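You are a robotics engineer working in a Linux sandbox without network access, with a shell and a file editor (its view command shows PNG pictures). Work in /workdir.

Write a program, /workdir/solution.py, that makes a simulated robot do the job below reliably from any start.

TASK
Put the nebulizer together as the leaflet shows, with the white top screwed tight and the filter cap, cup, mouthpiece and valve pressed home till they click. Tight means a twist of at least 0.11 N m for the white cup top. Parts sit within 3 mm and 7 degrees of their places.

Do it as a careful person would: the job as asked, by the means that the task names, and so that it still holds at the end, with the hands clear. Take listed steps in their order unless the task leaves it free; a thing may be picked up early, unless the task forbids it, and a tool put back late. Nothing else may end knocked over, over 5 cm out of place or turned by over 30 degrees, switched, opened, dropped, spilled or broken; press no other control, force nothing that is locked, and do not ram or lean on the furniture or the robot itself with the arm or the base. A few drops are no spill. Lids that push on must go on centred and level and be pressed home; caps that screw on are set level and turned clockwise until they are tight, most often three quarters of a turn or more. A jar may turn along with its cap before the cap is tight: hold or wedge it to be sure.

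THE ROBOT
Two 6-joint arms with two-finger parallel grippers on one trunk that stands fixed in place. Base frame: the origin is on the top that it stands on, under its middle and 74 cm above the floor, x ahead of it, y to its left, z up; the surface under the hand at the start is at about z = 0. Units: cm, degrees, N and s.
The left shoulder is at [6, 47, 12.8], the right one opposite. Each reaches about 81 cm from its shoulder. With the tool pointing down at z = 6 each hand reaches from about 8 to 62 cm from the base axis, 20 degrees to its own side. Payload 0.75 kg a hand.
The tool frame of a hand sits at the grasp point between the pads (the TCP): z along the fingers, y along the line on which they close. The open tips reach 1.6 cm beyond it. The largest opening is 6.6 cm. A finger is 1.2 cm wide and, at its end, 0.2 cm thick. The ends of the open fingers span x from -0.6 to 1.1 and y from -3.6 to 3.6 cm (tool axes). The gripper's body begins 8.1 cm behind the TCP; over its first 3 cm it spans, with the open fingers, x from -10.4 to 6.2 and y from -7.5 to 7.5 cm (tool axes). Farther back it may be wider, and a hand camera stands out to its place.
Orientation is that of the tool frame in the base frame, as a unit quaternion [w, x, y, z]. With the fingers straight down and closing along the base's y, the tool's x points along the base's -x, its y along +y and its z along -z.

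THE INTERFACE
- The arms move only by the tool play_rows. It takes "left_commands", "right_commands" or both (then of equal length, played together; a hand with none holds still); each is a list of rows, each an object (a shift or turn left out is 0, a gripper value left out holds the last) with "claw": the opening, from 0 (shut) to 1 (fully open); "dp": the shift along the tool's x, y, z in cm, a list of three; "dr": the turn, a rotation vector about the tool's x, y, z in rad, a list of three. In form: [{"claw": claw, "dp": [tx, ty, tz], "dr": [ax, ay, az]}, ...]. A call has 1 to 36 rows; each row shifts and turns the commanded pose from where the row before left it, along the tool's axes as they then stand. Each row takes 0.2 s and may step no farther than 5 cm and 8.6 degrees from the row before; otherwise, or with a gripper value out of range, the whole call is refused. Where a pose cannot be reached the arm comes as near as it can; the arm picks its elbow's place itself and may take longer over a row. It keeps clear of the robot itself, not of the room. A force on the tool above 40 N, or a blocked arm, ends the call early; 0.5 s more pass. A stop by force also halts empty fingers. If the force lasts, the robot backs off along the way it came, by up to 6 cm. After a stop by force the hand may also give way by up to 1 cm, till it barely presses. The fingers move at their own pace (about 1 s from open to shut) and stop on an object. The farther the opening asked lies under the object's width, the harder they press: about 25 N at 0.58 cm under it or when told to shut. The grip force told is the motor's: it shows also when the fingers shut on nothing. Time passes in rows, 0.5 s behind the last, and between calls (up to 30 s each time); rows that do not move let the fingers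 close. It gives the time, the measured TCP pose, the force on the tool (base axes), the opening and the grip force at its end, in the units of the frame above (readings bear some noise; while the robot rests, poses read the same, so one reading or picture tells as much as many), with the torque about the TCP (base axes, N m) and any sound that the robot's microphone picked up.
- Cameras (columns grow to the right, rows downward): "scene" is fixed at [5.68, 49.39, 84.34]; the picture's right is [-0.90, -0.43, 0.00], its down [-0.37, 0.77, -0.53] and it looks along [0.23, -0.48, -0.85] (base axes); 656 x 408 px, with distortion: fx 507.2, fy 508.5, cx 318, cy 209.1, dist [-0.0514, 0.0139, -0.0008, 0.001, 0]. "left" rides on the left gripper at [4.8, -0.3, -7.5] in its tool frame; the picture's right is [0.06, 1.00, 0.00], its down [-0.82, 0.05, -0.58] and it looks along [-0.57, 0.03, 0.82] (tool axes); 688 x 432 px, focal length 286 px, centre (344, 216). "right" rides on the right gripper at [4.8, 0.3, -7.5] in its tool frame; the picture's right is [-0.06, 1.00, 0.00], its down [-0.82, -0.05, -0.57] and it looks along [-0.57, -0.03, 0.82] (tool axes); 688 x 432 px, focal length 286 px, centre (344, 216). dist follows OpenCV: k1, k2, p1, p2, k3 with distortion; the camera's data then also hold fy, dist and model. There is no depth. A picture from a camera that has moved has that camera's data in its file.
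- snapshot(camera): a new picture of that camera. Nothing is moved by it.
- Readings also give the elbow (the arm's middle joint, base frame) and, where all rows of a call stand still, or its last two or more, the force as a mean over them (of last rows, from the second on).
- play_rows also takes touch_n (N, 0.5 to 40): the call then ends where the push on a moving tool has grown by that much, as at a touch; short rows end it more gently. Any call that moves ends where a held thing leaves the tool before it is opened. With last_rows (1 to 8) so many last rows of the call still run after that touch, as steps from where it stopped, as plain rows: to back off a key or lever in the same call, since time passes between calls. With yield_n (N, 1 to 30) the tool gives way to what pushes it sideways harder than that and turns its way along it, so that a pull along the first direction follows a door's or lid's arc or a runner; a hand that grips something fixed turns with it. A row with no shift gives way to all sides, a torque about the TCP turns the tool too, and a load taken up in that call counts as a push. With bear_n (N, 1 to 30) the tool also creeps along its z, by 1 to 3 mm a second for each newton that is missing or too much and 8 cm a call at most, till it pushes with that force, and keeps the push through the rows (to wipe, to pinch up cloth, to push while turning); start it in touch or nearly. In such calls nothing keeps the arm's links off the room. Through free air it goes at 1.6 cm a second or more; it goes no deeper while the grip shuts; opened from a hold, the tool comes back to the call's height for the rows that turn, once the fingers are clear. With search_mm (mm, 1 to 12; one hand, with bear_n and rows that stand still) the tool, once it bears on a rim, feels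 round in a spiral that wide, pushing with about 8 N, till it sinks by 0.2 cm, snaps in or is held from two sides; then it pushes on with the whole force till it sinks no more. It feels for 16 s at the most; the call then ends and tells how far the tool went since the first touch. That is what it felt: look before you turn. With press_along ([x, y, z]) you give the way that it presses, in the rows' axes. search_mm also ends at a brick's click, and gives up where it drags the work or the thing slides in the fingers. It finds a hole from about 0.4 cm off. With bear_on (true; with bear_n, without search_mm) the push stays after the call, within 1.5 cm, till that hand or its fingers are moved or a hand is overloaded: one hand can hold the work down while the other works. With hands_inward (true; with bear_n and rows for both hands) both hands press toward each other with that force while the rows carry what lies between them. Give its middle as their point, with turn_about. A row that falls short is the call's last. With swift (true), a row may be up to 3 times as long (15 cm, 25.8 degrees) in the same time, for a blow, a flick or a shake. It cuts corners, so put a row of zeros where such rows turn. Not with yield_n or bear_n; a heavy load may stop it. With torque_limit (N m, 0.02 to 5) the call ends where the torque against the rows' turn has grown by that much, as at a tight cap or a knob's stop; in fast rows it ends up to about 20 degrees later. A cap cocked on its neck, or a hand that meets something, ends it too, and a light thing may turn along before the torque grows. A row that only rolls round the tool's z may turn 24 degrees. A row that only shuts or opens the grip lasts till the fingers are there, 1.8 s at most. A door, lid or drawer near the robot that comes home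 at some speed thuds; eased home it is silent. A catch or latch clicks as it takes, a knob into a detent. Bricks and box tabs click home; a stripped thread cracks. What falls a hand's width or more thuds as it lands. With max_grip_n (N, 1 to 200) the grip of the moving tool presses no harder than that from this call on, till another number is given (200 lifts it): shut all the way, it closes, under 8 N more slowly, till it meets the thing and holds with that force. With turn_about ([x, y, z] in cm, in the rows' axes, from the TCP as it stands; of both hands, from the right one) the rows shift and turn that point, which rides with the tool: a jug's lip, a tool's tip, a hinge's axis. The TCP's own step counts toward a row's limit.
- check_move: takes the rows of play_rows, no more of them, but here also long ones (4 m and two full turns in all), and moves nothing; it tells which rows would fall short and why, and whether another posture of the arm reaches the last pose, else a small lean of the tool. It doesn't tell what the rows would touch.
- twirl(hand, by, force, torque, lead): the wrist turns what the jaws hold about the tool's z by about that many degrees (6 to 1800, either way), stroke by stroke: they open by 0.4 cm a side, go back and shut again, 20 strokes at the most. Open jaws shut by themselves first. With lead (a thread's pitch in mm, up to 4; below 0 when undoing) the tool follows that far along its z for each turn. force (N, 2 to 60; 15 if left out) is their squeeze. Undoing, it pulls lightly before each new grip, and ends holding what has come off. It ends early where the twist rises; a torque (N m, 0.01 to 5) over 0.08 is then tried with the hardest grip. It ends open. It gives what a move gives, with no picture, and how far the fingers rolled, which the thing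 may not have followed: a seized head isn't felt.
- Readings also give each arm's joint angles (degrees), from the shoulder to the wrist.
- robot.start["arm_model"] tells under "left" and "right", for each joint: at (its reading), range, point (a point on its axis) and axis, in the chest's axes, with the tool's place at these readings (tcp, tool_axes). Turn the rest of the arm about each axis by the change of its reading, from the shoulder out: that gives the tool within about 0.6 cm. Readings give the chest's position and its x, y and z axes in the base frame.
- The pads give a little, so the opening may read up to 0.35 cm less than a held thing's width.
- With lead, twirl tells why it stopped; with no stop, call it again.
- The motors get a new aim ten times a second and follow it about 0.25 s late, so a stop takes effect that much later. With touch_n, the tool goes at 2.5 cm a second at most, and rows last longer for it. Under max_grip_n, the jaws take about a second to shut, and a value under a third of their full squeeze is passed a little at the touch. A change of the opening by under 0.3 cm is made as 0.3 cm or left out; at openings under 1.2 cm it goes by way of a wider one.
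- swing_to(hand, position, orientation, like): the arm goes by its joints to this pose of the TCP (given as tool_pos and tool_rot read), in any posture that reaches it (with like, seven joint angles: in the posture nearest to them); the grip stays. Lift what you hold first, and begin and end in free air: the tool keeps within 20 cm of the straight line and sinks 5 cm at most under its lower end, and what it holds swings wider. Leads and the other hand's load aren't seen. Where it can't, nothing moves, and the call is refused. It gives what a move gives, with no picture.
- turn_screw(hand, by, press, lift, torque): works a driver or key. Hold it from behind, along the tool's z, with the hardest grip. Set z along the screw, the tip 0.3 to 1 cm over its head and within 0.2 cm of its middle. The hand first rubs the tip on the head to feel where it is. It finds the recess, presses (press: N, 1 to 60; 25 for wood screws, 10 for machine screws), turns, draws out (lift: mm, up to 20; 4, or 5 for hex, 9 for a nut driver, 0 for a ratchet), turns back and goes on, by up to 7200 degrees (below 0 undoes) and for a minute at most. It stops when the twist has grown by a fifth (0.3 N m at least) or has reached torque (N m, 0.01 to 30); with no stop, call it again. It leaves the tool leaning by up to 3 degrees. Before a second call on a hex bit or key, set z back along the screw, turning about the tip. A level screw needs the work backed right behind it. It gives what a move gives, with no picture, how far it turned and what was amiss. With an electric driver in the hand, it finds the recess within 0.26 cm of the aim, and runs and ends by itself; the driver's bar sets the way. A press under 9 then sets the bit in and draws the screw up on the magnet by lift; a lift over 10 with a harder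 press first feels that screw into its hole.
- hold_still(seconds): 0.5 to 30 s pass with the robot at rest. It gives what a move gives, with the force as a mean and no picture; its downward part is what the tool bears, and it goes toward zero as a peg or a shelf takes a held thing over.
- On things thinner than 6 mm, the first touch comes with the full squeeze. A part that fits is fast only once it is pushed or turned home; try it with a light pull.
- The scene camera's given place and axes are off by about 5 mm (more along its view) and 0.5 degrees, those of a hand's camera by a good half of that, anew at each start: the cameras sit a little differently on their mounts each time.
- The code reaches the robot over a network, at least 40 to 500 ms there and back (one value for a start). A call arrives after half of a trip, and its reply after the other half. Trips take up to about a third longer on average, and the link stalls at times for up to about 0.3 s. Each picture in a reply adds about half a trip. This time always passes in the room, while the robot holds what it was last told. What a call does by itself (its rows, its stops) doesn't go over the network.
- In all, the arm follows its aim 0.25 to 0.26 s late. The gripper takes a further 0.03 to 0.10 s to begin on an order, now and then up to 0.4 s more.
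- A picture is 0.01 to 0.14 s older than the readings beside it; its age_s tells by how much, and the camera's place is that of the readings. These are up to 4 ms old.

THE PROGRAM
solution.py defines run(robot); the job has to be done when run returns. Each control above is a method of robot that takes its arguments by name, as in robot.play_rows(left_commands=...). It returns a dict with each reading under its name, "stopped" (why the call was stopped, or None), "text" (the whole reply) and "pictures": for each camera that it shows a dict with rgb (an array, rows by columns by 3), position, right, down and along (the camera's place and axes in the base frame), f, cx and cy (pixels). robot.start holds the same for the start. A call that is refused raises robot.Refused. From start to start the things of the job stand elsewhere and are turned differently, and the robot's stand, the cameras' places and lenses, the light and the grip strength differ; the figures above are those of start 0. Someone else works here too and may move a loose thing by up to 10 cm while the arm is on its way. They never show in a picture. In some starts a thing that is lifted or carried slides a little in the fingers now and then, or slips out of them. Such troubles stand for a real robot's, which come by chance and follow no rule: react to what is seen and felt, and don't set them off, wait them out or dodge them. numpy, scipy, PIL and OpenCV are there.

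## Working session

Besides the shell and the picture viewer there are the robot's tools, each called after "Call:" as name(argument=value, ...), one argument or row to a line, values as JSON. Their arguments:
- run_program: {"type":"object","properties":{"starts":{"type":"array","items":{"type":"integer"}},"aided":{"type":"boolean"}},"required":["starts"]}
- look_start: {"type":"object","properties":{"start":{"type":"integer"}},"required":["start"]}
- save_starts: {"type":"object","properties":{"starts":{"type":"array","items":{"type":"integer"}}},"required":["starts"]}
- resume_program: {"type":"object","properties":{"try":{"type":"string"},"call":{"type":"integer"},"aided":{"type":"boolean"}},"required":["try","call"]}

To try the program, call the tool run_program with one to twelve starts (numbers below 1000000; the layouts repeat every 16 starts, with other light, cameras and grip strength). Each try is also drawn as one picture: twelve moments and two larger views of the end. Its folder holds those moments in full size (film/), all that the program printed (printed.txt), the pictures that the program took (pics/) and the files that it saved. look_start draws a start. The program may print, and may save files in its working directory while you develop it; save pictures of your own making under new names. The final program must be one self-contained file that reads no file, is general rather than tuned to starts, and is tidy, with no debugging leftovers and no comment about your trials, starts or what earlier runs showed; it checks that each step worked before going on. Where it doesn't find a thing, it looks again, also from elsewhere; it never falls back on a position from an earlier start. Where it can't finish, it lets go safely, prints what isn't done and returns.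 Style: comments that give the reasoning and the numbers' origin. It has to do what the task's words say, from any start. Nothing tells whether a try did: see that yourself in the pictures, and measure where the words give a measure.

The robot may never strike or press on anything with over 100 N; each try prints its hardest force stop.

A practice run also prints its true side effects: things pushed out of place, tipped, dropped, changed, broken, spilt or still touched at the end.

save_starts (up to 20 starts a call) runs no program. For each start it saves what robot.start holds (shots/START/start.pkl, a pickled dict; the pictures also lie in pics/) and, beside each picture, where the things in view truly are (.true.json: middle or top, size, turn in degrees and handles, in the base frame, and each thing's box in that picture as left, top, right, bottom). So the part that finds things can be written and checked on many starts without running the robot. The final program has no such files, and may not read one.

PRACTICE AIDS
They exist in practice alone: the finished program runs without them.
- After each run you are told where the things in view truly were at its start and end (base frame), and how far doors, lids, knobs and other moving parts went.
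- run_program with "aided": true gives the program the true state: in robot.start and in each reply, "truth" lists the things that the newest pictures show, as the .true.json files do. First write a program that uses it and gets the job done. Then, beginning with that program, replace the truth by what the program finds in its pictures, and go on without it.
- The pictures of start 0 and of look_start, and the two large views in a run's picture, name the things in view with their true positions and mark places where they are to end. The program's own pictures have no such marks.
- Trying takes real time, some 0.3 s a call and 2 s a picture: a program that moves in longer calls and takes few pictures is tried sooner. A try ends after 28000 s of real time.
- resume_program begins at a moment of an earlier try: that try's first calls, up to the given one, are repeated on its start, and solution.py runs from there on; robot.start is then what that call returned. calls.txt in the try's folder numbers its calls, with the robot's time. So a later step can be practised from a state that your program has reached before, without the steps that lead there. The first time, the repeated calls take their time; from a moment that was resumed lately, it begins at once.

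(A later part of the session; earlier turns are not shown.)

Call:
run_program(
  starts=[19,20,21,22,23,24,26,27],
  aided=true,
)

```text
start 19: the program ran to its end; ended at 198 s after 100 calls; force stops 0; side effects: none; picture: runs/016_start19/film.png
truly, at the start (base frame, cm): nebulizer compressor middle [34.4, 2.5, 4.6], turned -73.0 degrees; air filter middle [31.0, 30.8, 1.4], turned -107.0 degrees; green baffle middle [28.8, -14.0, 2.9], turned -90.0 degrees; blue filter cap middle [28.9, 24.1, 1.6], turned -107.0 degrees; nebulizer cup middle [36.6, 25.4, 3.3], turned -107.0 degrees; white cup top middle [36.3, -14.3, 2.1], turned -90.0 degrees; clear mouthpiece middle [35.4, -22.0, 2.7], turned -90.0 degrees; orange valve middle [28.2, -21.5, 1.3], turned -90.0 degrees; gray peg tray middle [32.9, -18.0, 1.0], turned -90.0 degrees; small gray tray middle [33.3, 26.4, 0.6], turned -107.0 degrees; nebulizer leaflet middle [58.4, 9.2, 13.3], turned -94.0 degrees
truly, at the end (base frame, cm): nebulizer compressor middle [34.4, 2.5, 4.6], turned -73.0 degrees; air filter middle [33.0, 6.8, 8.8], turned -123.0 degrees; green baffle middle [28.8, -14.0, 2.9], turned -90.0 degrees; blue filter cap middle [29.6, 14.9, 1.2], turned -87.0 degrees; nebulizer cup middle [36.6, 25.4, 3.3], turned -107.0 degrees; white cup top middle [36.3, -14.3, 2.1], turned -90.0 degrees; clear mouthpiece middle [35.4, -22.0, 2.7], turned -90.0 degrees; orange valve middle [28.2, -21.5, 1.3], turned -90.0 degrees; blue pajama top middle [33.7, 56.9, 3.0], its own corners (two of the hem, then the upper outer ends) [[36.2, 57.9, 1.2], [33.9, 58.7, 0.1], [27.5, 65.5, 0.1], [36.7, 47.0, 1.6]], the middle of its top edge [28.6, 54.9, 0.2], 22% lying open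; small gray tray middle [33.3, 26.4, 0.6], turned -107.0 degrees; gray peg tray middle [32.9, -18.0, 1.0], turned -90.0 degrees
mouthpiece cap cup
cap TROUBLE the cap slipped out of the fingers
cap TROUBLE no hand can get near enough to stand the cap up
cap TROUBLE no hand can get near enough to stand the cap up
cap TROUBLE no hand can get near enough to stand the cap up
cap TROUBLE no hand can get near enough to stand the cap up
cap TROUBLE no hand can get near enough to stand the cap up
cap TROUBLE no hand can get near enough to stand the cap up
cap TROUBLE no hand can get near enough to stand the cap up
cap TROUBLE no hand can get near enough to stand the cap up
cap TROUBLE no hand can get near enough to stand the cap up
Stopped, because no hand can get near enough to stand the cap up. Not fitted: cap, cup, baffle, top, mouthpiece, valve.

start 20: the program ran to its end; ended at 190 s after 100 calls; force stops 0; side effects: none; picture: runs/016_start20/film.png
truly, at the start (base frame, cm): nebulizer compressor middle [22.8, 1.3, 4.6], turned 152.0 degrees; air filter middle [25.9, 31.0, 1.4], turned -124.0 degrees; green baffle middle [23.4, -19.2, 2.9], turned -77.0 degrees; blue filter cap middle [22.0, 25.3, 1.6], turned -124.0 degrees; nebulizer cup middle [29.7, 24.2, 3.3], turned -124.0 degrees; white cup top middle [30.8, -17.8, 2.1], turned -77.0 degrees; clear mouthpiece middle [31.6, -25.5, 2.7], turned -77.0 degrees; orange valve middle [24.4, -26.7, 1.3], turned -77.0 degrees; gray peg tray middle [28.2, -22.2, 1.0], turned -77.0 degrees; nebulizer leaflet middle [53.9, -0.5, 13.3], turned -94.0 degrees; small gray tray middle [26.8, 26.2, 0.6], turned -124.0 degrees
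truly, at the end (base frame, cm): 
cap top mouthpiece
cap TROUBLE the cap slipped out of the fingers
cap TROUBLE no hand can get near enough to stand the cap up
cap TROUBLE no hand can get near enough to stand the cap up
cap TROUBLE no hand can get near enough to stand the cap up
cap TROUBLE no hand can get near enough to stand the cap up
cap TROUBLE no hand can get near enough to stand the cap up
cap TROUBLE no hand can get near enough to stand the cap up
cap TROUBLE no hand can get near enough to stand the cap up
cap TROUBLE no hand can get near enough to stand the cap up
cap TROUBLE no hand can get near enough to stand the cap up
Stopped, because no hand can get near enough to stand the cap up. Not fitted: cap, cup, baffle, top, mouthpiece, valve.

start 21: the program ran to its end; ended at 1523 s after 549 calls; force stops 0; side effects: none; picture: runs/016_start21/film.png
truly, at the start (base frame, cm): nebulizer compressor middle [22.7, -2.4, 4.6], turned 50.0 degrees; air filter middle [24.3, 23.9, 1.4], turned -82.0 degrees; green baffle middle [24.6, -22.0, 2.9], turned -88.0 degrees; blue filter cap middle [25.3, 17.0, 1.6], turned -82.0 degrees; nebulizer cup middle [31.7, 21.4, 3.3], turned -82.0 degrees; white cup top middle [32.1, -22.0, 2.1], turned -88.0 degrees; clear mouthpiece middle [31.5, -29.8, 2.7], turned -88.0 degrees; orange valve middle [24.2, -29.5, 1.3], turned -88.0 degrees; nebulizer leaflet middle [52.1, -11.9, 13.3], turned -95.0 degrees; small gray tray middle [28.3, 21.0, 0.6], turned -82.0 degrees; gray peg tray middle [28.8, -25.9, 1.0], turned -88.0 degrees
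truly, at the end (base frame, cm): nebulizer compressor middle [22.9, -1.5, 4.6], turned 52.0 degrees; green baffle middle [25.1, 1.2, 12.3], turned -83.0 degrees; blue filter cap middle [20.2, -5.1, 9.0], turned -161.0 degrees; nebulizer cup middle [25.1, 1.2, 10.7], turned 140.0 degrees; white cup top middle [25.1, 1.2, 14.2], turned -118.0 degrees; clear mouthpiece middle [24.8, -44.8, 2.3], turned -142.0 degrees; orange valve middle [24.0, -29.6, 1.3], turned -88.0 degrees; blue pajama top middle [28.7, 51.9, 3.0], its own corners (two of the hem, then the upper outer ends) [[31.2, 52.9, 1.2], [28.9, 53.7, 0.1], [22.5, 60.5, 0.1], [31.7, 42.0, 1.6]], the middle of its top edge [23.6, 49.9, 0.2], 22% lying open; gray peg tray middle [28.6, -25.9, 1.0], turned -88.0 degrees; small gray tray middle [28.3, 21.0, 0.6], turned -82.0 degrees
baffle mouthpiece cup
cup TROUBLE the cup slipped out of the fingers
baffle TROUBLE the baffle slipped out of the fingers
mouthpiece TROUBLE the mouthpiece slipped out of the fingers
mouthpiece TROUBLE the mouthpiece was not found
Stopped, because the mouthpiece was not found. Not fitted: mouthpiece, valve.

start 22: the program ran to its end; ended at 271 s after 117 calls; force stops 0; side effects: none; picture: runs/016_start22/film.png
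truly, at the start (base frame, cm): nebulizer compressor middle [30.8, -5.4, 4.6], turned 162.0 degrees; air filter middle [26.8, 20.9, 1.4], turned -92.0 degrees; green baffle middle [24.2, -22.2, 2.9], turned -93.0 degrees; blue filter cap middle [26.5, 13.9, 1.6], turned -92.0 degrees; nebulizer cup middle [33.7, 17.1, 3.3], turned -92.0 degrees; white cup top middle [31.7, -22.9, 2.1], turned -93.0 degrees; clear mouthpiece middle [30.4, -30.5, 2.7], turned -93.0 degrees; orange valve middle [23.1, -29.7, 1.3], turned -93.0 degrees; small gray tray middle [30.2, 17.2, 0.6], turned -92.0 degrees; gray peg tray middle [28.0, -26.4, 1.0], turned -93.0 degrees; nebulizer leaflet middle [54.9, -10.8, 13.3], turned -89.0 degrees
truly, at the end (base frame, cm): nebulizer compressor middle [30.8, -5.4, 4.6], turned 162.0 degrees; air filter middle [35.1, -6.8, 8.8], turned -136.0 degrees; green baffle middle [24.2, -22.2, 2.9], turned -93.0 degrees; blue filter cap middle [27.3, 21.8, 1.6], turned 113.0 degrees; nebulizer cup middle [33.7, 17.1, 3.3], turned -92.0 degrees; white cup top middle [31.7, -22.9, 2.1], turned -93.0 degrees; clear mouthpiece middle [30.4, -30.5, 2.7], turned -93.0 degrees; orange valve middle [23.1, -29.7, 1.3], turned -93.0 degrees; blue pajama top middle [28.7, 46.9, 3.0], its own corners (two of the hem, then the upper outer ends) [[31.2, 47.9, 1.2], [28.9, 48.7, 0.1], [22.5, 55.5, 0.1], [31.7, 37.0, 1.6]], the middle of its top edge [23.7, 44.9, 0.2], 22% lying open; gray peg tray middle [28.0, -26.4, 1.0], turned -93.0 degrees; small gray tray middle [30.2, 17.3, 0.6], turned -92.0 degrees
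cup valve cap
cap TROUBLE the cap slipped out of the fingers
cap TROUBLE no hand can get near enough to stand the cap up
cap TROUBLE no hand can get near enough to stand the cap up
cap TROUBLE no hand can get near enough to stand the cap up
cap TROUBLE no hand can get near enough to stand the cap up
cap TROUBLE no hand can get near enough to stand the cap up
cap TROUBLE no hand can get near enough to stand the cap up
cap TROUBLE no hand can get near enough to stand the cap up
cap TROUBLE no hand can get near enough to stand the cap up
cap TROUBLE no hand can get near enough to stand the cap up
Stopped, because no hand can get near enough to stand the cap up. Not fitted: cap, cup, baffle, top, mouthpiece, valve.

start 23: the program ran to its end; ended at 303 s after 129 calls; force stops 0; side effects: none; picture: runs/016_start23/film.png
truly, at the start (base frame, cm): nebulizer compressor middle [22.3, 2.0, 4.6], turned 179.0 degrees; air filter middle [28.3, 30.4, 1.4], turned -109.0 degrees; green baffle middle [22.4, -17.3, 2.9], turned -67.0 degrees; blue filter cap middle [26.1, 23.7, 1.6], turned -109.0 degrees; nebulizer cup middle [33.8, 24.8, 3.3], turned -109.0 degrees; white cup top middle [29.5, -14.7, 2.1], turned -67.0 degrees; clear mouthpiece middle [31.6, -22.1, 2.7], turned -67.0 degrees; orange valve middle [24.7, -24.5, 1.3], turned -67.0 degrees; gray peg tray middle [27.7, -19.4, 1.0], turned -67.0 degrees; small gray tray middle [30.5, 25.9, 0.6], turned -109.0 degrees; nebulizer leaflet middle [56.7, -8.6, 13.3], turned -92.0 degrees
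truly, at the end (base frame, cm): nebulizer compressor middle [22.3, 2.0, 4.6], turned 179.0 degrees; air filter middle [26.8, 2.0, 8.8], turned -129.0 degrees; green baffle middle [22.4, -17.3, 2.9], turned -67.0 degrees; blue filter cap middle [46.4, 25.0, 1.2], turned 10.0 degrees; nebulizer cup middle [33.8, 24.8, 3.3], turned -109.0 degrees; white cup top middle [29.5, -14.7, 2.1], turned -67.0 degrees; clear mouthpiece middle [31.6, -22.1, 2.7], turned -67.0 degrees; orange valve middle [24.7, -24.5, 1.3], turned -67.0 degrees; blue pajama top middle [28.7, 56.9, 3.0], its own corners (two of the hem, then the upper outer ends) [[31.2, 57.9, 1.2], [28.9, 58.7, 0.1], [22.5, 65.5, 0.1], [31.7, 47.0, 1.6]], the middle of its top edge [23.7, 54.9, 0.2], 22% lying open; small gray tray middle [30.5, 25.9, 0.6], turned -109.0 degrees; gray peg tray middle [27.7, -19.4, 1.0], turned -67.0 degrees
cap baffle top
cap TROUBLE something has been moved
cap TROUBLE the cap slipped out of the fingers
cap TROUBLE no hand can get near enough to stand the cap up
cap TROUBLE no hand can get near enough to stand the cap up
cap TROUBLE no hand can get near enough to stand the cap up
cap TROUBLE no hand can get near enough to stand the cap up
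cap TROUBLE no hand can get near enough to stand the cap up
cap TROUBLE no hand can get near enough to stand the cap up
cap TROUBLE no hand can get near enough to stand the cap up
cap TROUBLE no hand can get near enough to stand the cap up
Stopped, because no hand can get near enough to stand the cap up. Not fitted: cap, cup, baffle, top, mouthpiece, valve.

start 24: the program ran to its end; ended at 162 s after 78 calls; force stops 0; side effects: none; picture: runs/016_start24/film.png
truly, at the start (base frame, cm): nebulizer compressor middle [39.6, 2.4, 4.6], turned -173.0 degrees; air filter middle [28.4, 29.3, 1.4], turned -73.0 degrees; green baffle middle [27.9, -13.7, 2.9], turned -80.0 degrees; blue filter cap middle [30.5, 22.6, 1.6], turned -73.0 degrees; nebulizer cup middle [36.1, 27.9, 3.3], turned -73.0 degrees; white cup top middle [35.3, -12.6, 2.1], turned -80.0 degrees; clear mouthpiece middle [35.8, -20.4, 2.7], turned -80.0 degrees; orange valve middle [28.5, -21.2, 1.3], turned -80.0 degrees; gray peg tray middle [32.5, -16.9, 1.0], turned -80.0 degrees; small gray tray middle [32.8, 26.9, 0.6], turned -73.0 degrees; nebulizer leaflet middle [62.2, 4.3, 13.3], turned -88.0 degrees
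truly, at the end (base frame, cm): nebulizer compressor middle [39.6, 2.4, 4.6], turned -173.0 degrees; air filter middle [41.6, 22.0, 1.3], turned -71.0 degrees; green baffle middle [27.9, -13.7, 2.9], turned -80.0 degrees; blue filter cap middle [30.5, 22.6, 1.6], turned -73.0 degrees; nebulizer cup middle [36.1, 27.9, 3.3], turned -73.0 degrees; white cup top middle [35.3, -12.6, 2.1], turned -80.0 degrees; clear mouthpiece middle [35.8, -20.4, 2.7], turned -80.0 degrees; orange valve middle [28.5, -21.2, 1.3], turned -80.0 degrees; blue pajama top middle [33.7, 56.9, 3.0], its own corners (two of the hem, then the upper outer ends) [[36.2, 57.9, 1.2], [33.9, 58.7, 0.1], [27.5, 65.5, 0.1], [36.7, 47.0, 1.6]], the middle of its top edge [28.7, 54.9, 0.2], 22% lying open; small gray tray middle [32.8, 26.9, 0.6], turned -73.0 degrees; gray peg tray middle [32.5, -16.9, 1.0], turned -80.0 degrees
mouthpiece filter cap
filter TROUBLE something has been moved
filter TROUBLE the filter slipped out of the fingers
filter TROUBLE no hand can get near enough to stand the filter up
filter TROUBLE no hand can get near enough to stand the filter up
filter TROUBLE no hand can get near enough to stand the filter up
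filter TROUBLE no hand can get near enough to stand the filter up
filter TROUBLE no hand can get near enough to stand the filter up
filter TROUBLE no hand can get near enough to stand the filter up
filter TROUBLE no hand can get near enough to stand the filter up
filter TROUBLE no hand can get near enough to stand the filter up
Stopped, because no hand can get near enough to stand the filter up. Not fitted: filter, cap, cup, baffle, top, mouthpiece, valve.

start 26: the program ran to its end; ended at 1604 s after 485 calls; force stops 1, the hardest at 41 N; side effects: none; picture: runs/016_start26/film.png
truly, at the start (base frame, cm): nebulizer compressor middle [32.4, 4.8, 4.6], turned -8.0 degrees; air filter middle [27.2, 28.7, 1.4], turned -87.0 degrees; green baffle middle [27.5, -15.3, 2.9], turned -110.0 degrees; blue filter cap middle [27.5, 21.8, 1.6], turned -87.0 degrees; nebulizer cup middle [34.3, 25.6, 3.3], turned -87.0 degrees; white cup top middle [34.5, -18.0, 2.1], turned -110.0 degrees; clear mouthpiece middle [31.0, -25.0, 2.7], turned -110.0 degrees; orange valve middle [24.3, -22.1, 1.3], turned -110.0 degrees; gray peg tray middle [29.9, -20.4, 1.0], turned -110.0 degrees; small gray tray middle [30.8, 25.4, 0.6], turned -87.0 degrees; nebulizer leaflet middle [55.3, -5.3, 13.3], turned -93.0 degrees
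truly, at the end (base frame, cm): nebulizer compressor middle [32.4, 4.8, 4.6], turned -7.0 degrees; green baffle middle [32.5, -27.3, 4.5], turned -160.0 degrees; blue filter cap middle [28.0, 5.4, 9.0], turned -128.0 degrees; nebulizer cup middle [35.9, 4.4, 10.7], turned -95.0 degrees; white cup top middle [34.8, -20.0, 2.1], turned -111.0 degrees; clear mouthpiece middle [20.6, -32.2, 1.4], turned -136.0 degrees; orange valve middle [24.5, -23.8, 1.3], turned -111.0 degrees; blue pajama top middle [28.7, 56.9, 3.0], its own corners (two of the hem, then the upper outer ends) [[31.2, 57.9, 1.2], [28.9, 58.7, 0.1], [22.5, 65.5, 0.1], [31.7, 47.0, 1.6]], the middle of its top edge [23.7, 54.9, 0.2], 22% lying open; small gray tray middle [30.8, 25.4, 0.6], turned -87.0 degrees; gray peg tray middle [30.2, -22.3, 1.0], turned -112.0 degrees
baffle cup top
cup TROUBLE the cup slipped out of the fingers
baffle TROUBLE the baffle slipped out of the fingers
baffle TROUBLE something has been moved
baffle TROUBLE something has been moved
baffle TROUBLE the baffle slipped out of the fingers
baffle TROUBLE the baffle was not found
Stopped, because the baffle was not found. Not fitted: baffle, top, mouthpiece, valve.

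start 27: the program ran to its end; ended at 979 s after 584 calls; force stops 0; side effects: none; picture: runs/016_start27/film.png
truly, at the start (base frame, cm): nebulizer compressor middle [27.5, 3.4, 4.6], turned -18.0 degrees; air filter middle [23.4, 32.2, 1.4], turned -101.0 degrees; green baffle middle [22.0, -18.3, 2.9], turned -82.0 degrees; blue filter cap middle [22.1, 25.3, 1.6], turned -101.0 degrees; nebulizer cup middle [29.6, 27.4, 3.3], turned -101.0 degrees; white cup top middle [29.5, -17.5, 2.1], turned -82.0 degrees; clear mouthpiece middle [29.6, -25.3, 2.7], turned -82.0 degrees; orange valve middle [22.4, -25.8, 1.3], turned -82.0 degrees; gray peg tray middle [26.5, -21.7, 1.0], turned -82.0 degrees; nebulizer leaflet middle [53.2, -3.7, 13.3], turned -89.0 degrees; small gray tray middle [26.2, 28.1, 0.6], turned -101.0 degrees
truly, at the end (base frame, cm): nebulizer compressor middle [27.4, 3.9, 4.6], turned -19.0 degrees; green baffle middle [30.7, 2.8, 12.3], turned -49.0 degrees; blue filter cap middle [23.2, 5.4, 9.0], turned -152.0 degrees; nebulizer cup middle [30.7, 2.8, 10.7], turned 159.0 degrees; white cup top middle [30.7, 2.8, 14.2], turned -39.0 degrees; clear mouthpiece middle [30.3, 1.4, 16.1], turned -17.0 degrees; orange valve middle [30.7, 2.8, 18.7], turned -11.0 degrees; blue pajama top middle [28.7, 56.9, 3.0], its own corners (two of the hem, then the upper outer ends) [[31.2, 57.9, 1.2], [28.9, 58.7, 0.1], [22.5, 65.5, 0.1], [31.7, 47.0, 1.6]], the middle of its top edge [23.7, 54.9, 0.2], 22% lying open; small gray tray middle [26.2, 28.1, 0.6], turned -101.0 degrees; gray peg tray middle [26.4, -21.9, 1.0], turned -83.0 degrees
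baffle filter cup
filter TROUBLE the filter slipped out of the fingers
cup TROUBLE the cup slipped out of the fingers
baffle TROUBLE the baffle slipped out of the fingers
The nebulizer is put together.
```

```bash
cd /workdir/dev && for s in 19 20 22 23 24; do grep -A12 DROP\  ../runs/016_start$s/log.txt | grep -E "\] DROP|EST (cap|filter)|search" | tail -3| sed 's/  */ /g'; done; for s in 21 26 27; do echo; grep -E "DROP|stand up|TROUBLE|shut|-- find|stopped" ../runs/016_start$s/log.txt | tail -n +6 | sed 's/  */ /g' | cut -c1-150; done
```

```text
[69] DROP cap 0.68 [33.82 15.09 12.75]
[77] search cap [112, 51, 51, 50] (array([29.62, 15.29, 2.6 ]), 180)
[81] EST cap [29.54 15.28 2.68] yaw -0.8 tilt 167.7 TRUE [29.6, 14.9, 1.2] yaw -87.0 tilt 180 z [0.0, 2.5]
[69] DROP cap 0.4 [25.77 14.81 12.44]
[77] search cap [105, 84, 83, 78] (array([21.52, 12.92, 2.6 ]), 180)
[81] EST cap [21.37 12.99 2.79] yaw -1.4 tilt 178.8 TRUE [20.7, 13.0, 1.4] yaw 160.0 tilt 175 z [0.0, 2.7]
[90] search cap [] []
[92] search cap [] []
[94] search cap [99, 76, 72, 69] (array([28.05, 21.75, 2.6 ]), 180)
[92] search cap [] []
[94] search cap [] []
[96] search cap [24] (array([20.15, 9.47, 1.89]), 90)
[49] DROP filter 0.4 [39.51 21.78 12.51]
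[57] search filter [58, 58, 58, 57] (array([40.51, 21.42, 1.14]), 90)
[61] EST filter [40.32 21.56 1.21] yaw 109.2 tilt 91.2 TRUE [41.6, 22.0, 1.3] yaw -71.0 tilt 90 z [0.0, 2.5]

[32] shut 1.33 5.2
[68] shut 3.2 24.6
[111] shut 4.06 24.5
[114] DROP cup 0.75 [29.99 6.66 13.16]
[117] TROUBLE the cup slipped out of the fingers
[119] -- find cup [30.1 6.39 0. ]
[126] stand up cup left 92 8 40 60 [24.65 21.13 1.97]
[136] shut 3.98 24.4
[147] -- find cup [24.65 21.13 1.97]
[154] stand up cup left 93 48 48 3 [28.14 21.11 0.47]
[165] shut 4.06 22.9
[177] -- find cup [28.14 21.11 0.47]
[200] shut 4.06 24.1
[246] shut 1.13 19.0
[249] DROP baffle 0.55 [22.33 -9.24 16.5 ]
[252] TROUBLE the baffle slipped out of the fingers
[254] -- find baffle [22.26 -9.13 0. ]
[271] shut 1.17 18.2
[311] shut 4.84 17.5
[474] shut 2.69 23.6
[477] DROP mouthpiece -0.03 [ 32.73 -29.8 17.17]
[480] TROUBLE the mouthpiece slipped out of the fingers
[482] -- find mouthpiece [ 32.68 -29.77 0. ]
[546] TROUBLE the mouthpiece was not found

[28] -- find mouthpiece [ 29.48 -20.65 -0. ]
[106] shut 1.32 5.8
[140] shut 3.21 21.9
[180] # play_rows ['stopped in row 4 (left hand): the force on the tool passed its limit at 41 N (the readings are from after the stop); the commanded
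[219] shut 4.11 22.1
[222] DROP cup -0.25 [34.37 25.85 4.93]
[225] TROUBLE the cup slipped out of the fingers
[227] -- find cup [34.35 25.77 0. ]
[250] shut 4.05 22.5
[301] shut 1.17 20.0
[304] DROP baffle 0.6 [30.08 -2.67 16.3 ]
[307] TROUBLE the baffle slipped out of the fingers
[309] -- find baffle [30. -2.7 0. ]
[316] stand up baffle right 96 24 40 32 [ 30.41 -24.4 0.96]
[327] shut 1.23 18.3
[338] -- find baffle [ 30.41 -24.4 0.96]
[345] stand up baffle right 95 48 48 1 [ 32.32 -25.52 0.36]
[354] TROUBLE something has been moved
[356] -- find right tray [ 29.94 -20.48 0.01]
[361] stand up baffle right 96 48 48 0 [ 32.25 -25.95 0.34]
[368] TROUBLE something has been moved
[370] -- find baffle [ 36.02 -23.31 1.58]
[377] -- find top [ 34.43 -18.08 0.45]
[383] -- find valve [ 24.27 -22.09 0.47]
[389] stand up baffle right 96 48 48 0 [ 32.27 -27.53 0.32]
[399] shut 1.17 19.6
[402] # play_rows ['stopped in row 4 (right hand): the held thing left the tool; the commanded pose is now the measured one']
[402] TROUBLE the baffle slipped out of the fingers
[404] -- find baffle [ 31.47 -25.11 0. ]
[411] stand up baffle right 92 48 48 4 [ 32.35 -27.56 0.44]
[421] shut 1.17 19.4
[433] -- find baffle [ 32.35 -27.56 0.44]
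[482] TROUBLE the baffle was not found

[34] shut 1.32 5.7
[37] DROP filter 0.7 [26.03 14.19 11.76]
[40] TROUBLE the filter slipped out of the fingers
[42] -- find filter [26.13 13.95 0. ]
[59] shut 1.35 4.8
[92] shut 3.14 22.8
[146] shut 3.99 22.6
[149] DROP cup 0.46 [30.59 18.51 13.01]
[152] TROUBLE the cup slipped out of the fingers
[154] -- find cup [30.79 18.43 0. ]
[171] stand up cup left 92 48 48 4 [25.62 28.61 0.5 ]
[181] shut 3.99 22.9
[193] -- find cup [25.62 28.61 0.5 ]
[216] shut 4.03 22.1
[263] shut 1.16 19.7
[266] DROP baffle -0.03 [ 21.49 -18.24 15.18]
[269] TROUBLE the baffle slipped out of the fingers
[271] -- find baffle [ 21.4 -18.21 0. ]
[288] shut 1.16 20.6
[325] shut 4.79 17.8
[490] shut 2.71 22.7
[542] shut 2.84 22.5
```

```bash
cd /workdir; ls; ls dev src; wc -l src/*; ls runs 2>/dev/null | tail -20
```

```text
dev
pics
runs
shots
solution.py
src
start0
dev:
a2.py
a3.py
a4.py
ba.py
base.py
build.py
c1.py
c2.py
c3.py
d1.py
d2.py
d3.py
d4.py
d5.py
e1.py
e2.py
e3.py
e4.py
e5.py
e6.py
ed.py
f1.py
f2.py
f3.py
f4.py
f5.py
f6.py
f7.py
f8.py
g1.py
g2.py
g3.py
g4.py
g5.py
g6.py
h0.py
h1.py
h2.py
h3.py
j1.py
k1.py
k2.py
kin.pkl
l1.py
lg.sh
lib.py
m1.py
m2.py
models_v0.py
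names.py
o1.py
p1.py
p2.py
p3.py
poses2.pkl
pushes.py
q1.py
q2.py
rec.py
s1.py
s2.py
sheet.py
show.py
slides.py
t1.py
tr.py
vision_v0.py

src:
10_geometry.py
20_shape.py
30_models.py
35_parts.py
40_vision.py
50_arm.py
60_world.py
70_plan.py
80_job.py
   82 src/10_geometry.py
  172 src/20_shape.py
  219 src/30_models.py
   37 src/35_parts.py
  185 src/40_vision.py
  272 src/50_arm.py
  187 src/60_world.py
  145 src/70_plan.py
  600 src/80_job.py
 1899 total
012_start9
013_start0
013_start1
013_start2
013_start9
014_start9
015_start16
015_start17
015_start18
015_start25
015_start30
015_start31
016_start19
016_start20
016_start21
016_start22
016_start23
016_start24
016_start26
016_start27
```

```bash
cd /workdir; cat src/10_geometry.py src/20_shape.py src/30_models.py src/35_parts.py
```

```text
import copy
from collections import namedtuple
from contextlib import suppress
from functools import partial
from itertools import product

import cv2
import numpy as np
from scipy.spatial.transform import Rotation

UP = np.array([0.0, 0.0, 1.0])


# --------------------------------------------------------------------------
# Geometry. Poses are 4 x 4 matrices; lengths are in cm, angles in degrees.
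# --------------------------------------------------------------------------

def shift(x, y, z):
    pose = np.eye(4)
    pose[:3, 3] = x, y, z
    return pose


def turn(axis, degrees):
    """A turn about "x", "y" or "z"."""
    i, j = {"x": (1, 2), "y": (2, 0), "z": (0, 1)}[axis]
    cos, sin = np.cos(np.radians(degrees)), np.sin(np.radians(degrees))
    pose = np.eye(4)
    pose[i, i], pose[i, j], pose[j, i], pose[j, j] = cos, -sin, sin, cos
    return pose


def inverse(pose):
    result = np.eye(4)
    result[:3, :3] = pose[:3, :3].T
    result[:3, 3] = -pose[:3, :3].T @ pose[:3, 3]
    return result


def carry(pose, points):
    return np.asarray(points, float) @ pose[:3, :3].T + pose[:3, 3]


def nudged(pose, step):
    """The pose shifted by step[:3] and turned about its origin by step[3:]."""
    result = pose.copy()
    result[:3, :3] = Rotation.from_rotvec(step[3:], degrees=True).as_matrix() @ pose[:3, :3]
    result[:3, 3] += step[:3]
    return result


def step_between(first, second):
    """The step for which nudged(first, step) is second."""
    turned = Rotation.from_matrix(second[:3, :3] @ first[:3, :3].T)
    return np.r_[second[:3, 3] - first[:3, 3], turned.as_rotvec(degrees=True)]


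def step_count(step, length, angle):
    """Into how many pieces a step must be cut to keep each under a length and an angle."""
    return int(max(np.linalg.norm(step[:3]) / length, np.linalg.norm(step[3:]) / angle)) + 1


def heading(vector):
    return float(np.degrees(np.arctan2(vector[1], vector[0])))


def tilt_of(pose):
    return float(np.degrees(np.arccos(np.clip(pose[2, 2], -1, 1))))


def wrapped(angle, period=360.0):
    return (angle + period / 2) % period - period / 2


def lattice(xs, ys, zs):
    return np.array([(x, y, z) for x in xs for y in ys for z in zs], float)


def unit(vectors):
    return vectors / (np.linalg.norm(vectors, axis=-1, keepdims=True) + 1e-12)


# --------------------------------------------------------------------------
# Models of the things: the edges that they show and the solids that hide edges.
# --------------------------------------------------------------------------

# How an edge looks: a channel of View, and whether that channel is higher (1)
# or lower (-1) inside the edge than outside it; 0 allows either.
BRIGHT, DARK, EITHER = (0, 1), (0, -1), (0, 0)
BLUE, ORANGE, GREEN, GRAY = (1, 1), (1, -1), (2, 1), (3, 1)
WHITE, PALE = (4, 1), (4, 0)
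SOLID = -1   # the inner radius of a tube that has no bore


def loop(radius, core, spacing):
    """Points and outward normals round a rectangle of half sizes `core`,
    grown by `radius`: a circle if the core is 0, a rectangle if the radius is."""
    points, normals = [], []
    for quarter in range(4):
        out, along = turn("z", 90 * quarter)[:3, :2].T
        depth, length = core if quarter % 2 == 0 else core[::-1]
        count = int(2 * length / spacing)
        for share in (np.arange(count) + 0.5) / max(count, 1):
            points.append(out * (depth + radius) + along * length * (2 * share - 1))
            normals.append(out)
        count = int(np.ceil(1.5 * radius / spacing))
        for angle in (np.arange(count) + 0.5) / max(count, 1) * np.pi / 2:
            normal = out * np.cos(angle) + along * np.sin(angle)
            points.append(out * depth + along * length + normal * radius)
            normals.append(normal)
    return np.array(points), np.array(normals)


class Shape:
    """A thing in its own frame: origin in the middle of its foot, z up."""

    def __init__(self):
        self.edges, self.tubes, self.boxes = [], [], []

    def joined(self, other, offset=(0, 0, 0)):
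        """One shape of this and another, which stands at `offset`."""
        offset = np.array(offset, float)

        def moved(seen_from, eye):
            points, *rest = seen_from(eye - offset)
            return points + offset, *rest
        shape = Shape()
        shape.edges = self.edges + [(partial(moved, edge), look) for edge, look in other.edges]
        shape.tubes = self.tubes + [(low + offset[2], high + offset[2], inner, outer, at + offset[:2])
                                    for low, high, inner, outer, at in other.tubes]
        shape.boxes = self.boxes + [(low + offset, high + offset) for low, high in other.boxes]
        return shape

    def rim(self, z, radius, look, side="all", at=(0, 0), core=(0, 0), hole=False,
            spacing=0.16):
        """A level edge. It may count only where its wall faces the eye ("near")
        or faces away ("far"). A "crease" is a near edge whose wall is seen
        broadly enough to be told from the wall's other edge."""
        points, normals = loop(radius, core, spacing)
        points = points + (*at, z)
        normals = -normals if hole else normals
        tangents = np.cross(UP, normals)
        low, high = {"all": (-2, 2), "near": (0, 2), "far": (-2, 0), "crease": (0.17, 2)}[side]

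        def seen_from(eye):
            facing = np.sum(unit(eye - points) * normals, 1)
            return points, tangents, normals, (facing > low) & (facing <= high)
        self.edges.append((seen_from, look))

    def line(self, first, last, outward, look, spacing=0.16):
        first, last = np.array(first, float), np.array(last, float)
        count = int(np.ceil(np.linalg.norm(last - first) / spacing))
        points = first + np.outer((np.arange(count) + 0.5) / count, last - first)
        fixed = (points, np.tile(unit(last - first), (count, 1)),
                 np.tile(np.array(outward, float), (count, 1)), np.ones(count, bool))
        self.edges.append((lambda eye: fixed, look))

    def flanks(self, low, high, radius, look, at=(0, 0)):
        """The two outlines of an upright cylinder."""
        count = int(np.ceil((high - low) / 0.25))
        heights = np.tile(low + (np.arange(count) + 0.5) / count * (high - low), 2)

        def seen_from(eye):
            offset = eye[:2] - at
            distance = np.hypot(*offset)
            spread = np.arccos(radius / max(distance, radius))
            angles = np.arctan2(offset[1], offset[0]) + np.repeat([spread, -spread], count)
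            normals = np.c_[np.cos(angles), np.sin(angles), np.zeros(2 * count)]
            points = normals * radius + (*at, 0) + np.outer(heights, UP)
            broad = distance > radius + 0.1 * abs(eye[2] - high)
            return points, np.tile(UP, (2 * count, 1)), normals, np.full(2 * count, broad)
        self.edges.append((seen_from, look))

    def shoulder(self, z, core, rounding, look, spacing):
        """The outline of a rounded upper edge whose middle line lies at z."""
        middles, outward = loop(0, core, spacing)
        tangents = np.cross(UP, outward)

        def seen_from(eye):
            level, height = np.sum((eye - middles) * outward, 1), eye[2] - z
            angle = np.arctan2(height, level) - np.arccos(
                np.minimum(rounding / np.hypot(level, height), 1))
            normals = outward * np.cos(angle)[:, None] + np.outer(np.sin(angle), UP)
            return middles + z * UP + rounding * normals, tangents, normals, angle > 0.05
        self.edges.append((seen_from, look))

    def stub(self, root, end, look, count):
        """The outline of a convex stub between two rings of points."""
        middle, tangents = end.mean(0), unit(np.roll(end, -1, 0) - np.roll(end, 1, 0))
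        outward = unit(end - middle)
        walls = np.cross(np.roll(end, -1, 0) - end, end - root)
        walls *= np.sign(walls[0] @ outward[0])
        face = unit(np.cross(outward[0], tangents[0]))
        face *= np.sign(face @ (end[0] - root[0]))
        shares = np.tile((np.arange(count) + 0.5) / count, 2)[:, None]

        def seen_from(eye):
            facing = np.sum((eye - end) * walls, 1) > 0
            change = facing.astype(int) - np.roll(facing, 1)
            at = np.repeat([change.argmax(), change.argmin()], count)
            return (np.r_[end, root[at] + shares * (end - root)[at]],
                    np.r_[tangents, unit(end - root)[at]], np.r_[outward + face, outward[at]],
                    np.r_[facing != ((eye - middle) @ face > 0), change[at] != 0])
        self.edges.append((seen_from, look))

    def prism(self, ring, low, high, look):
        """The outline of an upright prism, from whichever side it is seen."""
        for end in (low, high):
            self.stub(ring + (low + high) / 2 * UP, ring + end * UP, look,
                      int((high - low) / 0.32) + 1)

    def tube(self, low, high, inner, outer, at=(0, 0)):
        self.tubes.append((low, high, inner, outer, np.array(at, float)))

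    def box(self, low, high):
        self.boxes.append((np.array(low, float), np.array(high, float)))

    def outline(self, eye):
        """Points, tangents, outward normals, whether each counts, and its look."""
        pieces = [(*piece, np.tile(look, (len(piece[0]), 1)))
                  for piece, look in ((seen_from(eye), look) for seen_from, look in self.edges)]
        return [np.concatenate(column) for column in zip(*pieces)]

    def hides(self, eye, points, grow):
        """Which points lie behind the solids, these being grown by `grow`."""
        rays = eye - points + 1e-9
        hidden = np.zeros(len(points), bool)
        for low, high in self.boxes:
            ends = np.stack([(low - grow - points) / rays, (high + grow - points) / rays])
            hidden |= np.maximum(ends.min(0).max(1), 0) < np.minimum(ends.max(0).min(1), 1)
        for low, high, inner, outer, at in self.tubes:
            ends = (np.array([[low - grow], [high + grow]]) - points[:, 2]) / rays[:, 2]
            enter, leave = np.maximum(ends.min(0), 0), np.minimum(ends.max(0), 1)
            flat, way = points[:, :2] - at, rays[:, :2]
            closest = np.clip(-np.sum(flat * way, 1) / np.sum(way * way, 1), enter, leave)
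            radii = np.linalg.norm(flat + way * np.stack([closest, enter, leave])[..., None], axis=2)
            hidden |= (enter < leave) & (radii[0] < outer + grow) & (radii.max(0) > inner - grow)
        return hidden

    def hull(self):
        """Points on the solids' edges."""
        rings = [loop(outer, (0, 0), 0.3)[0] + (*at, z)
                 for low, high, _, outer, at in self.tubes for z in (low, high)]
        return np.concatenate(rings + [lattice(*zip(low, high)) for low, high in self.boxes])

    def distance(self, points):
        """How far the nearest of the points is from the solids."""
        gaps = [np.maximum(low - points, points - high) for low, high in self.boxes]
        for low, high, inner, outer, at in self.tubes:
            polar = np.c_[np.linalg.norm(points[:, :2] - at, axis=1), points[:, 2]]
            gaps.append(np.maximum((inner, low) - polar, polar - (outer, high)))
        return min((np.linalg.norm(np.maximum(gap, 0), axis=1).min() for gap in gaps), default=99.0)


# All sizes below were measured by laying these models on close pictures of the things.

# The finger on the tool's +y side, with its pad at y = 0: its outline as the hand's
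# camera sees it, from the root of the pad over the tip to the back of the knuckle.
FINGER_OUTLINE = np.array([
    (-3.85, 1.01, -9.0), (-0.18, 0.03, 1.6), (0.79, 0.03, 1.6), (0.79, 0.16, 1.6),
    (1.57, 1.7, -2.0), (1.75, 2.0, -3.2), (1.75, 9.0, -3.2), (1.75, 9.0, -9.0)])
DECK = 7.81        # the compressor's top
TRAY_FLOOR = 0.38


def fingers_shape(width):
    shape = Shape()
    for side in (1, -1):
        root, far, near, outer, back = (FINGER_OUTLINE[:5] + (0, width / 2, 0)) * (1, side, 1)
        shape.line(far, (far + root) / 2, (0, -side, 0), DARK)
        shape.line(far, near, UP, DARK, spacing=0.08)
        shape.line(outer, back, (1, 0, 0), DARK)
    return shape


def compressor_shape():
    shape = Shape()
    # The white housing on its blue base.
    shape.shoulder(DECK - 1.06, (7.42, 5.42), 1.06, BRIGHT, 0.29)
    shape.rim(0.65, 0.5, BLUE, "crease", core=(7.97, 5.98), spacing=0.47)
    shape.box((-7.42, -5.42, 0), (7.42, 5.42, DECK))
    shape.box((-8.38, -6.38, 0.75), (8.38, 6.38, DECK - 1.06))
    # The cup's square socket, bevelled inside, with the air outlet in its middle.
    x, outer, inner, top = 3.5, 1.845, 1.45, 9.08
    square = partial(shape.rim, radius=0, at=(x, 0), spacing=0.17)
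    square(top, look=DARK, side="far", core=(outer, outer))
    square(top, look=BRIGHT, side="crease", core=(outer, outer))
    square(DECK, look=DARK, side="near", core=(outer, outer))
    square(top - 0.2, look=DARK, side="far", core=(inner, inner), hole=True)
    square(DECK, look=DARK, side="near", core=(inner, inner), hole=True)
    shape.rim(DECK, 0.37, DARK, at=(x, 0), spacing=0.1)
    for side in (-1, 1):
        for face, height in ((inner, top - 0.2), (inner + 0.15, top)):
            low, high = sorted((side * face, side * outer))
            shape.box((x + low, -outer, DECK), (x + high, outer, height))
            shape.box((x - outer, low, DECK), (x + outer, high, height))
    # The filter's round socket, bevelled too.
    at, outer, inner, top = (-4.5, 0), 1.29, 0.96, 8.68
    shape.rim(top, outer, DARK, "far", at)
    shape.rim(top, outer, BRIGHT, "crease", at)
    shape.rim(DECK, outer, DARK, "near", at)
    shape.rim(top - 0.2, inner, DARK, "far", at, hole=True)
    shape.rim(DECK, inner, DARK, "near", at, hole=True)
    shape.tube(DECK, top - 0.2, inner, outer, at)
    shape.tube(DECK, top, inner + 0.12, outer, at)
    # The upright strokes of the word FILTER.
    for stroke in (-6.3, -5.61, -5.23, -4.44, -3.9, -3.2):
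        for side in (-1, 1):
            edge = stroke + 0.075 * side
            shape.line((edge, -3.35, DECK), (edge, -2.65, DECK), (side, 0, 0), DARK)
    return shape


def tray_shape():
    shape = Shape()
    shape.rim(1.02, 1.25, GRAY, "far", core=(7.235, 7.235), spacing=0.3)
    shape.rim(0.37, 1.25, GRAY, "near", core=(7.19, 7.19), spacing=0.3)
    for low, high in ((-8.4, -8.1), (8.1, 8.4)):
        shape.box((low, -8.1, 0), (high, 8.1, 1.02))
        shape.box((-8.1, low, 0), (8.1, high, 1.02))
    return shape


def peg_shape():
    shape = Shape()
    shape.tube(0, 1.6, SOLID, 1.05)
    return shape


def leaflet_shape():
    """Its origin lies under its lower edge; the sheet leans back by 30 degrees."""
    shape = Shape()
    shape.line((-21, 0, 0.45), (21, 0, 0.45), -UP, WHITE, 0.6)
    for side in (-1, 1):
        shape.line((side * 21, 0, 0.45), (side * 21, 14.9, 26.4), (side, 0, 0), WHITE, 0.6)
    for z in range(2, 27, 3):
        shape.box((-20.8, 0.575 * z - 1, 0), (20.8, 19.2, z))
    return shape


def filter_shape():
    shape = Shape()
    shape.rim(2.0, 0.905, BRIGHT, "near", spacing=0.1)
    shape.rim(2.0, 0.905, EITHER, "far", spacing=0.1)
    shape.rim(0, 0.905, EITHER, "crease")
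    shape.flanks(0, 2.0, 0.905, EITHER)
    shape.tube(0, 2.0, SOLID, 0.905)
    return shape


def squeezed_filter_shape(width, across):
    """Between the fingers the felt is oval, and it lies in the hand's shadow."""
    shape = Shape()
    oval = loop(0.9, (0, 0), 0.1)[0]
    oval -= max(1 - width / 1.8, 0) * np.outer(oval @ across, across)
    shape.stub(oval + UP, oval + 2 * UP, EITHER, 4)
    shape.stub(oval + UP, oval, EITHER, 4)
    shape.tube(0, 2.0, SOLID, 0.6)
    return shape


def cap_shape():
    shape = Shape()
    shape.rim(2.3, 1.645, BLUE, "far")
    shape.rim(2.3, 1.645, EITHER, "crease")
    shape.rim(0.04, 1.645, BLUE, "near")
    shape.flanks(0.04, 2.3, 1.645, BLUE)
    shape.tube(0.04, 2.3, SOLID, 1.645)
    return shape


def cup_shape():
    shape = Shape()
    shape.rim(5.77, 2.08, BRIGHT, "far")
    shape.rim(5.77, 1.89, BRIGHT, hole=True)
    shape.rim(1.94, 2.09, EITHER, "crease")
    shape.flanks(1.94, 4.77, 2.09, EITHER)
    shape.tube(1.94, 5.77, 1.89, 2.09)
    shape.tube(1.94, 2.14, SOLID, 2.09)
    shape.box((-1.28, -1.28, 0), (1.28, 1.28, 1.94))
    return shape


def foot_shape():
    """The bevels of the cup's square foot, which shine through its clear plastic."""
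    shape = Shape()
    shape.rim(0.03, 0, BRIGHT, "near", core=(1.36, 1.36), spacing=0.08)
    for corner in lattice((-1.33, 1.33), (-1.33, 1.33), [0]):
        shape.line(corner, corner + 1.8 * UP, np.cross(UP, corner), BRIGHT, 0.08)
    shape.box((-1.21, -1.21, 0), (1.21, 1.21, 2))
    shape.tube(1.85, 5.8, SOLID, 2.25)
    return shape


def baffle_shape():
    shape = Shape()
    shape.rim(0.05, 1.19, GREEN, "near")
    shape.rim(0.25, 1.19, GREEN, "far")
    shape.rim(4.9, 0.57, GREEN, spacing=0.1)
    shape.flanks(3.0, 4.9, 0.57, GREEN)
    shape.tube(0.05, 0.25, SOLID, 1.19)
    shape.tube(0, 3.0, SOLID, 0.7)
    shape.tube(0, 4.9, SOLID, 0.57)
    return shape


def top_shape():
    shape = Shape()
    shape.rim(1.4, 2.5, EITHER)
    shape.rim(0, 2.5, EITHER, "crease")
    shape.rim(3.4, 0.858, BRIGHT, hole=True, spacing=0.1)
    shape.tube(0, 1.4, SOLID, 2.5)
    shape.tube(0, 3.4, 0.858, 1.05)
    return shape


def spout_shape(look=EITHER):
    shape = Shape()
    circle = loop(1, (0, 0), 0.15)[0][:, [0, 2, 1]]
    shape.stub(circle * (0.93, 0, 0.59) + (0, -1.2, 2.92),
               circle * (1.17, 0, 0.69) + (0, -4.22, 2.92), look, 16)
    shape.box((-0.85, -4.0, 2.72), (0.85, -1.2, 3.12))
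    shape.box((-0.45, -4.0, 2.42), (0.45, -1.2, 3.42))
    return shape


def mouthpiece_shape():
    """Its tube alone; the spout is joined to it."""
    shape = Shape()
    shape.rim(4.5, 1.42, EITHER)
    shape.rim(4.5, 1.215, BRIGHT, hole=True)
    shape.rim(0, 1.42, EITHER, "crease")
    shape.flanks(0, 4.5, 1.42, EITHER)
    shape.tube(0, 4.5, 1.215, 1.42)
    return shape


def valve_shape():
    shape = Shape()
    shape.rim(1.7, 1.494, ORANGE, "far")
    shape.rim(0.72, 1.494, ORANGE, "near")
    shape.flanks(0.72, 1.7, 1.494, ORANGE)
    shape.rim(1.85, 0.82, BLUE)   # a white disc
    shape.tube(0.72, 1.7, SOLID, 1.494)
    return shape


def fallen_shape(name):
    """A part's outline from any side. The edges above are those that light from
    overhead draws on a standing part, and are of no use once it has toppled."""
    look, drums = {   # each drum: its two heights and its radius
        "filter": (PALE, [(0, 2.0, 0.9)]),
        "cap": (BLUE, [(0.04, 2.35, 1.645)]),
        "cup": (PALE, [(1.95, 5.77, 2.12)]),
        "baffle": (GREEN, [(0.03, 0.27, 1.19), (0.27, 3.0, 0.68), (3.0, 4.9, 0.57)]),
        "top": (PALE, [(0, 1.4, 2.5), (1.4, 3.4, 1.1)]),
        "mouthpiece": (PALE, [(0, 4.5, 1.42)]),
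        "valve": (ORANGE, [(0, 0.72, 1.15), (0.72, 1.7, 1.49)]),
    }[name]
    shape = spout_shape(look) if name == "mouthpiece" else Shape()
    for low, high, radius in drums:
        shape.prism(loop(radius, (0, 0), 0.15)[0], low, high, look)
        shape.tube(low, high, SOLID, radius)
    if name == "cup":
        shape.prism(loop(0.2, (1.2, 1.2), 0.15)[0], 0, 1.4, look)
        shape.box((-1.3, -1.3, 0), (1.3, 1.3, 1.95))
    if name == "cap":   # its hollow tells it from one that stands the right way up
        shape.rim(0.04, 1.33, BRIGHT, hole=True)
    if name == "valve":
        shape.rim(1.85, 0.82, BLUE)
    return shape


# seat: the part's final place on the compressor.   proud: how far above it the part
# rests before it is pressed or screwed home.   entry: how far it sinks to come to rest.
# period: the turn after which it fits again (0: it is round).
# pinch, width, grip: the height and width at which it is held, and how hard (N).
# enough: the share of its edges that a picture must confirm.
Part = namedtuple("Part", "shape seat proud entry height period pinch width grip enough")

PARTS = {   # in the leaflet's order
    "filter": Part(filter_shape(), (-4.5, 0, 7.8), 0, 0.9, 2.0, 0, 1.3, 1.8, 6, 0.7),
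    "cap": Part(cap_shape(), (-4.5, 0, 7.8), 0.1, 1.9, 2.45, 0, 0.9, 3.3, 25, 0.7),
    "cup": Part(cup_shape(), (3.5, 0, 7.8), 0.1, 1.2, 5.8, 90, 4.0, 4.2, 25, 0.55),
    "baffle": Part(baffle_shape(), (3.5, 0, 9.8), 0, 3.8, 5.0, 0, 3.9, 1.2, 20, 0.6),
    "top": Part(top_shape(), (3.5, 0, 12.5), 0.6, 1.8, 3.4, 0, 0.6, 5.0, 20, 0.7),
    "mouthpiece": Part(mouthpiece_shape().joined(spout_shape()),
                       (3.5, 0, 13.95), 0.45, 1.5, 4.5, 360, 2.8, 2.85, 25, 0.6),
    "valve": Part(valve_shape(), (3.5, 0, 17.75), 0.4, 0.3, 1.85, 0, 0.9, 3.0, 25, 0.7),
}

# The parts that click: the opening at which the fingertips press on them, and how
# deep the tapered tips then stand in an open rim.
CLICKING = {"cap": (1.3, 0), "cup": (2.8, 0.7), "mouthpiece": (2.25, 0), "valve": (1.3, 0)}

# How a dropped part can come to lie: the tilt of its axis, and its turn about that axis.
FALLS = {
    "filter": [(90, 0)],
    "cap": [(90, 0), (180, 0)],
    "cup": [(77, 0), (90, 45)],
    "baffle": [(97, 0)],
    "top": [(90, 0), (125, 0)],
    "mouthpiece": [(90, 85), (90, -85), (35, 0), (155, 0)],
    "valve": [(55, 0), (90, 0), (180, 0)],
}

FURNITURE = {"compressor": compressor_shape(), "leaflet": leaflet_shape(),
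             "left tray": tray_shape(), "right tray": tray_shape()}
```

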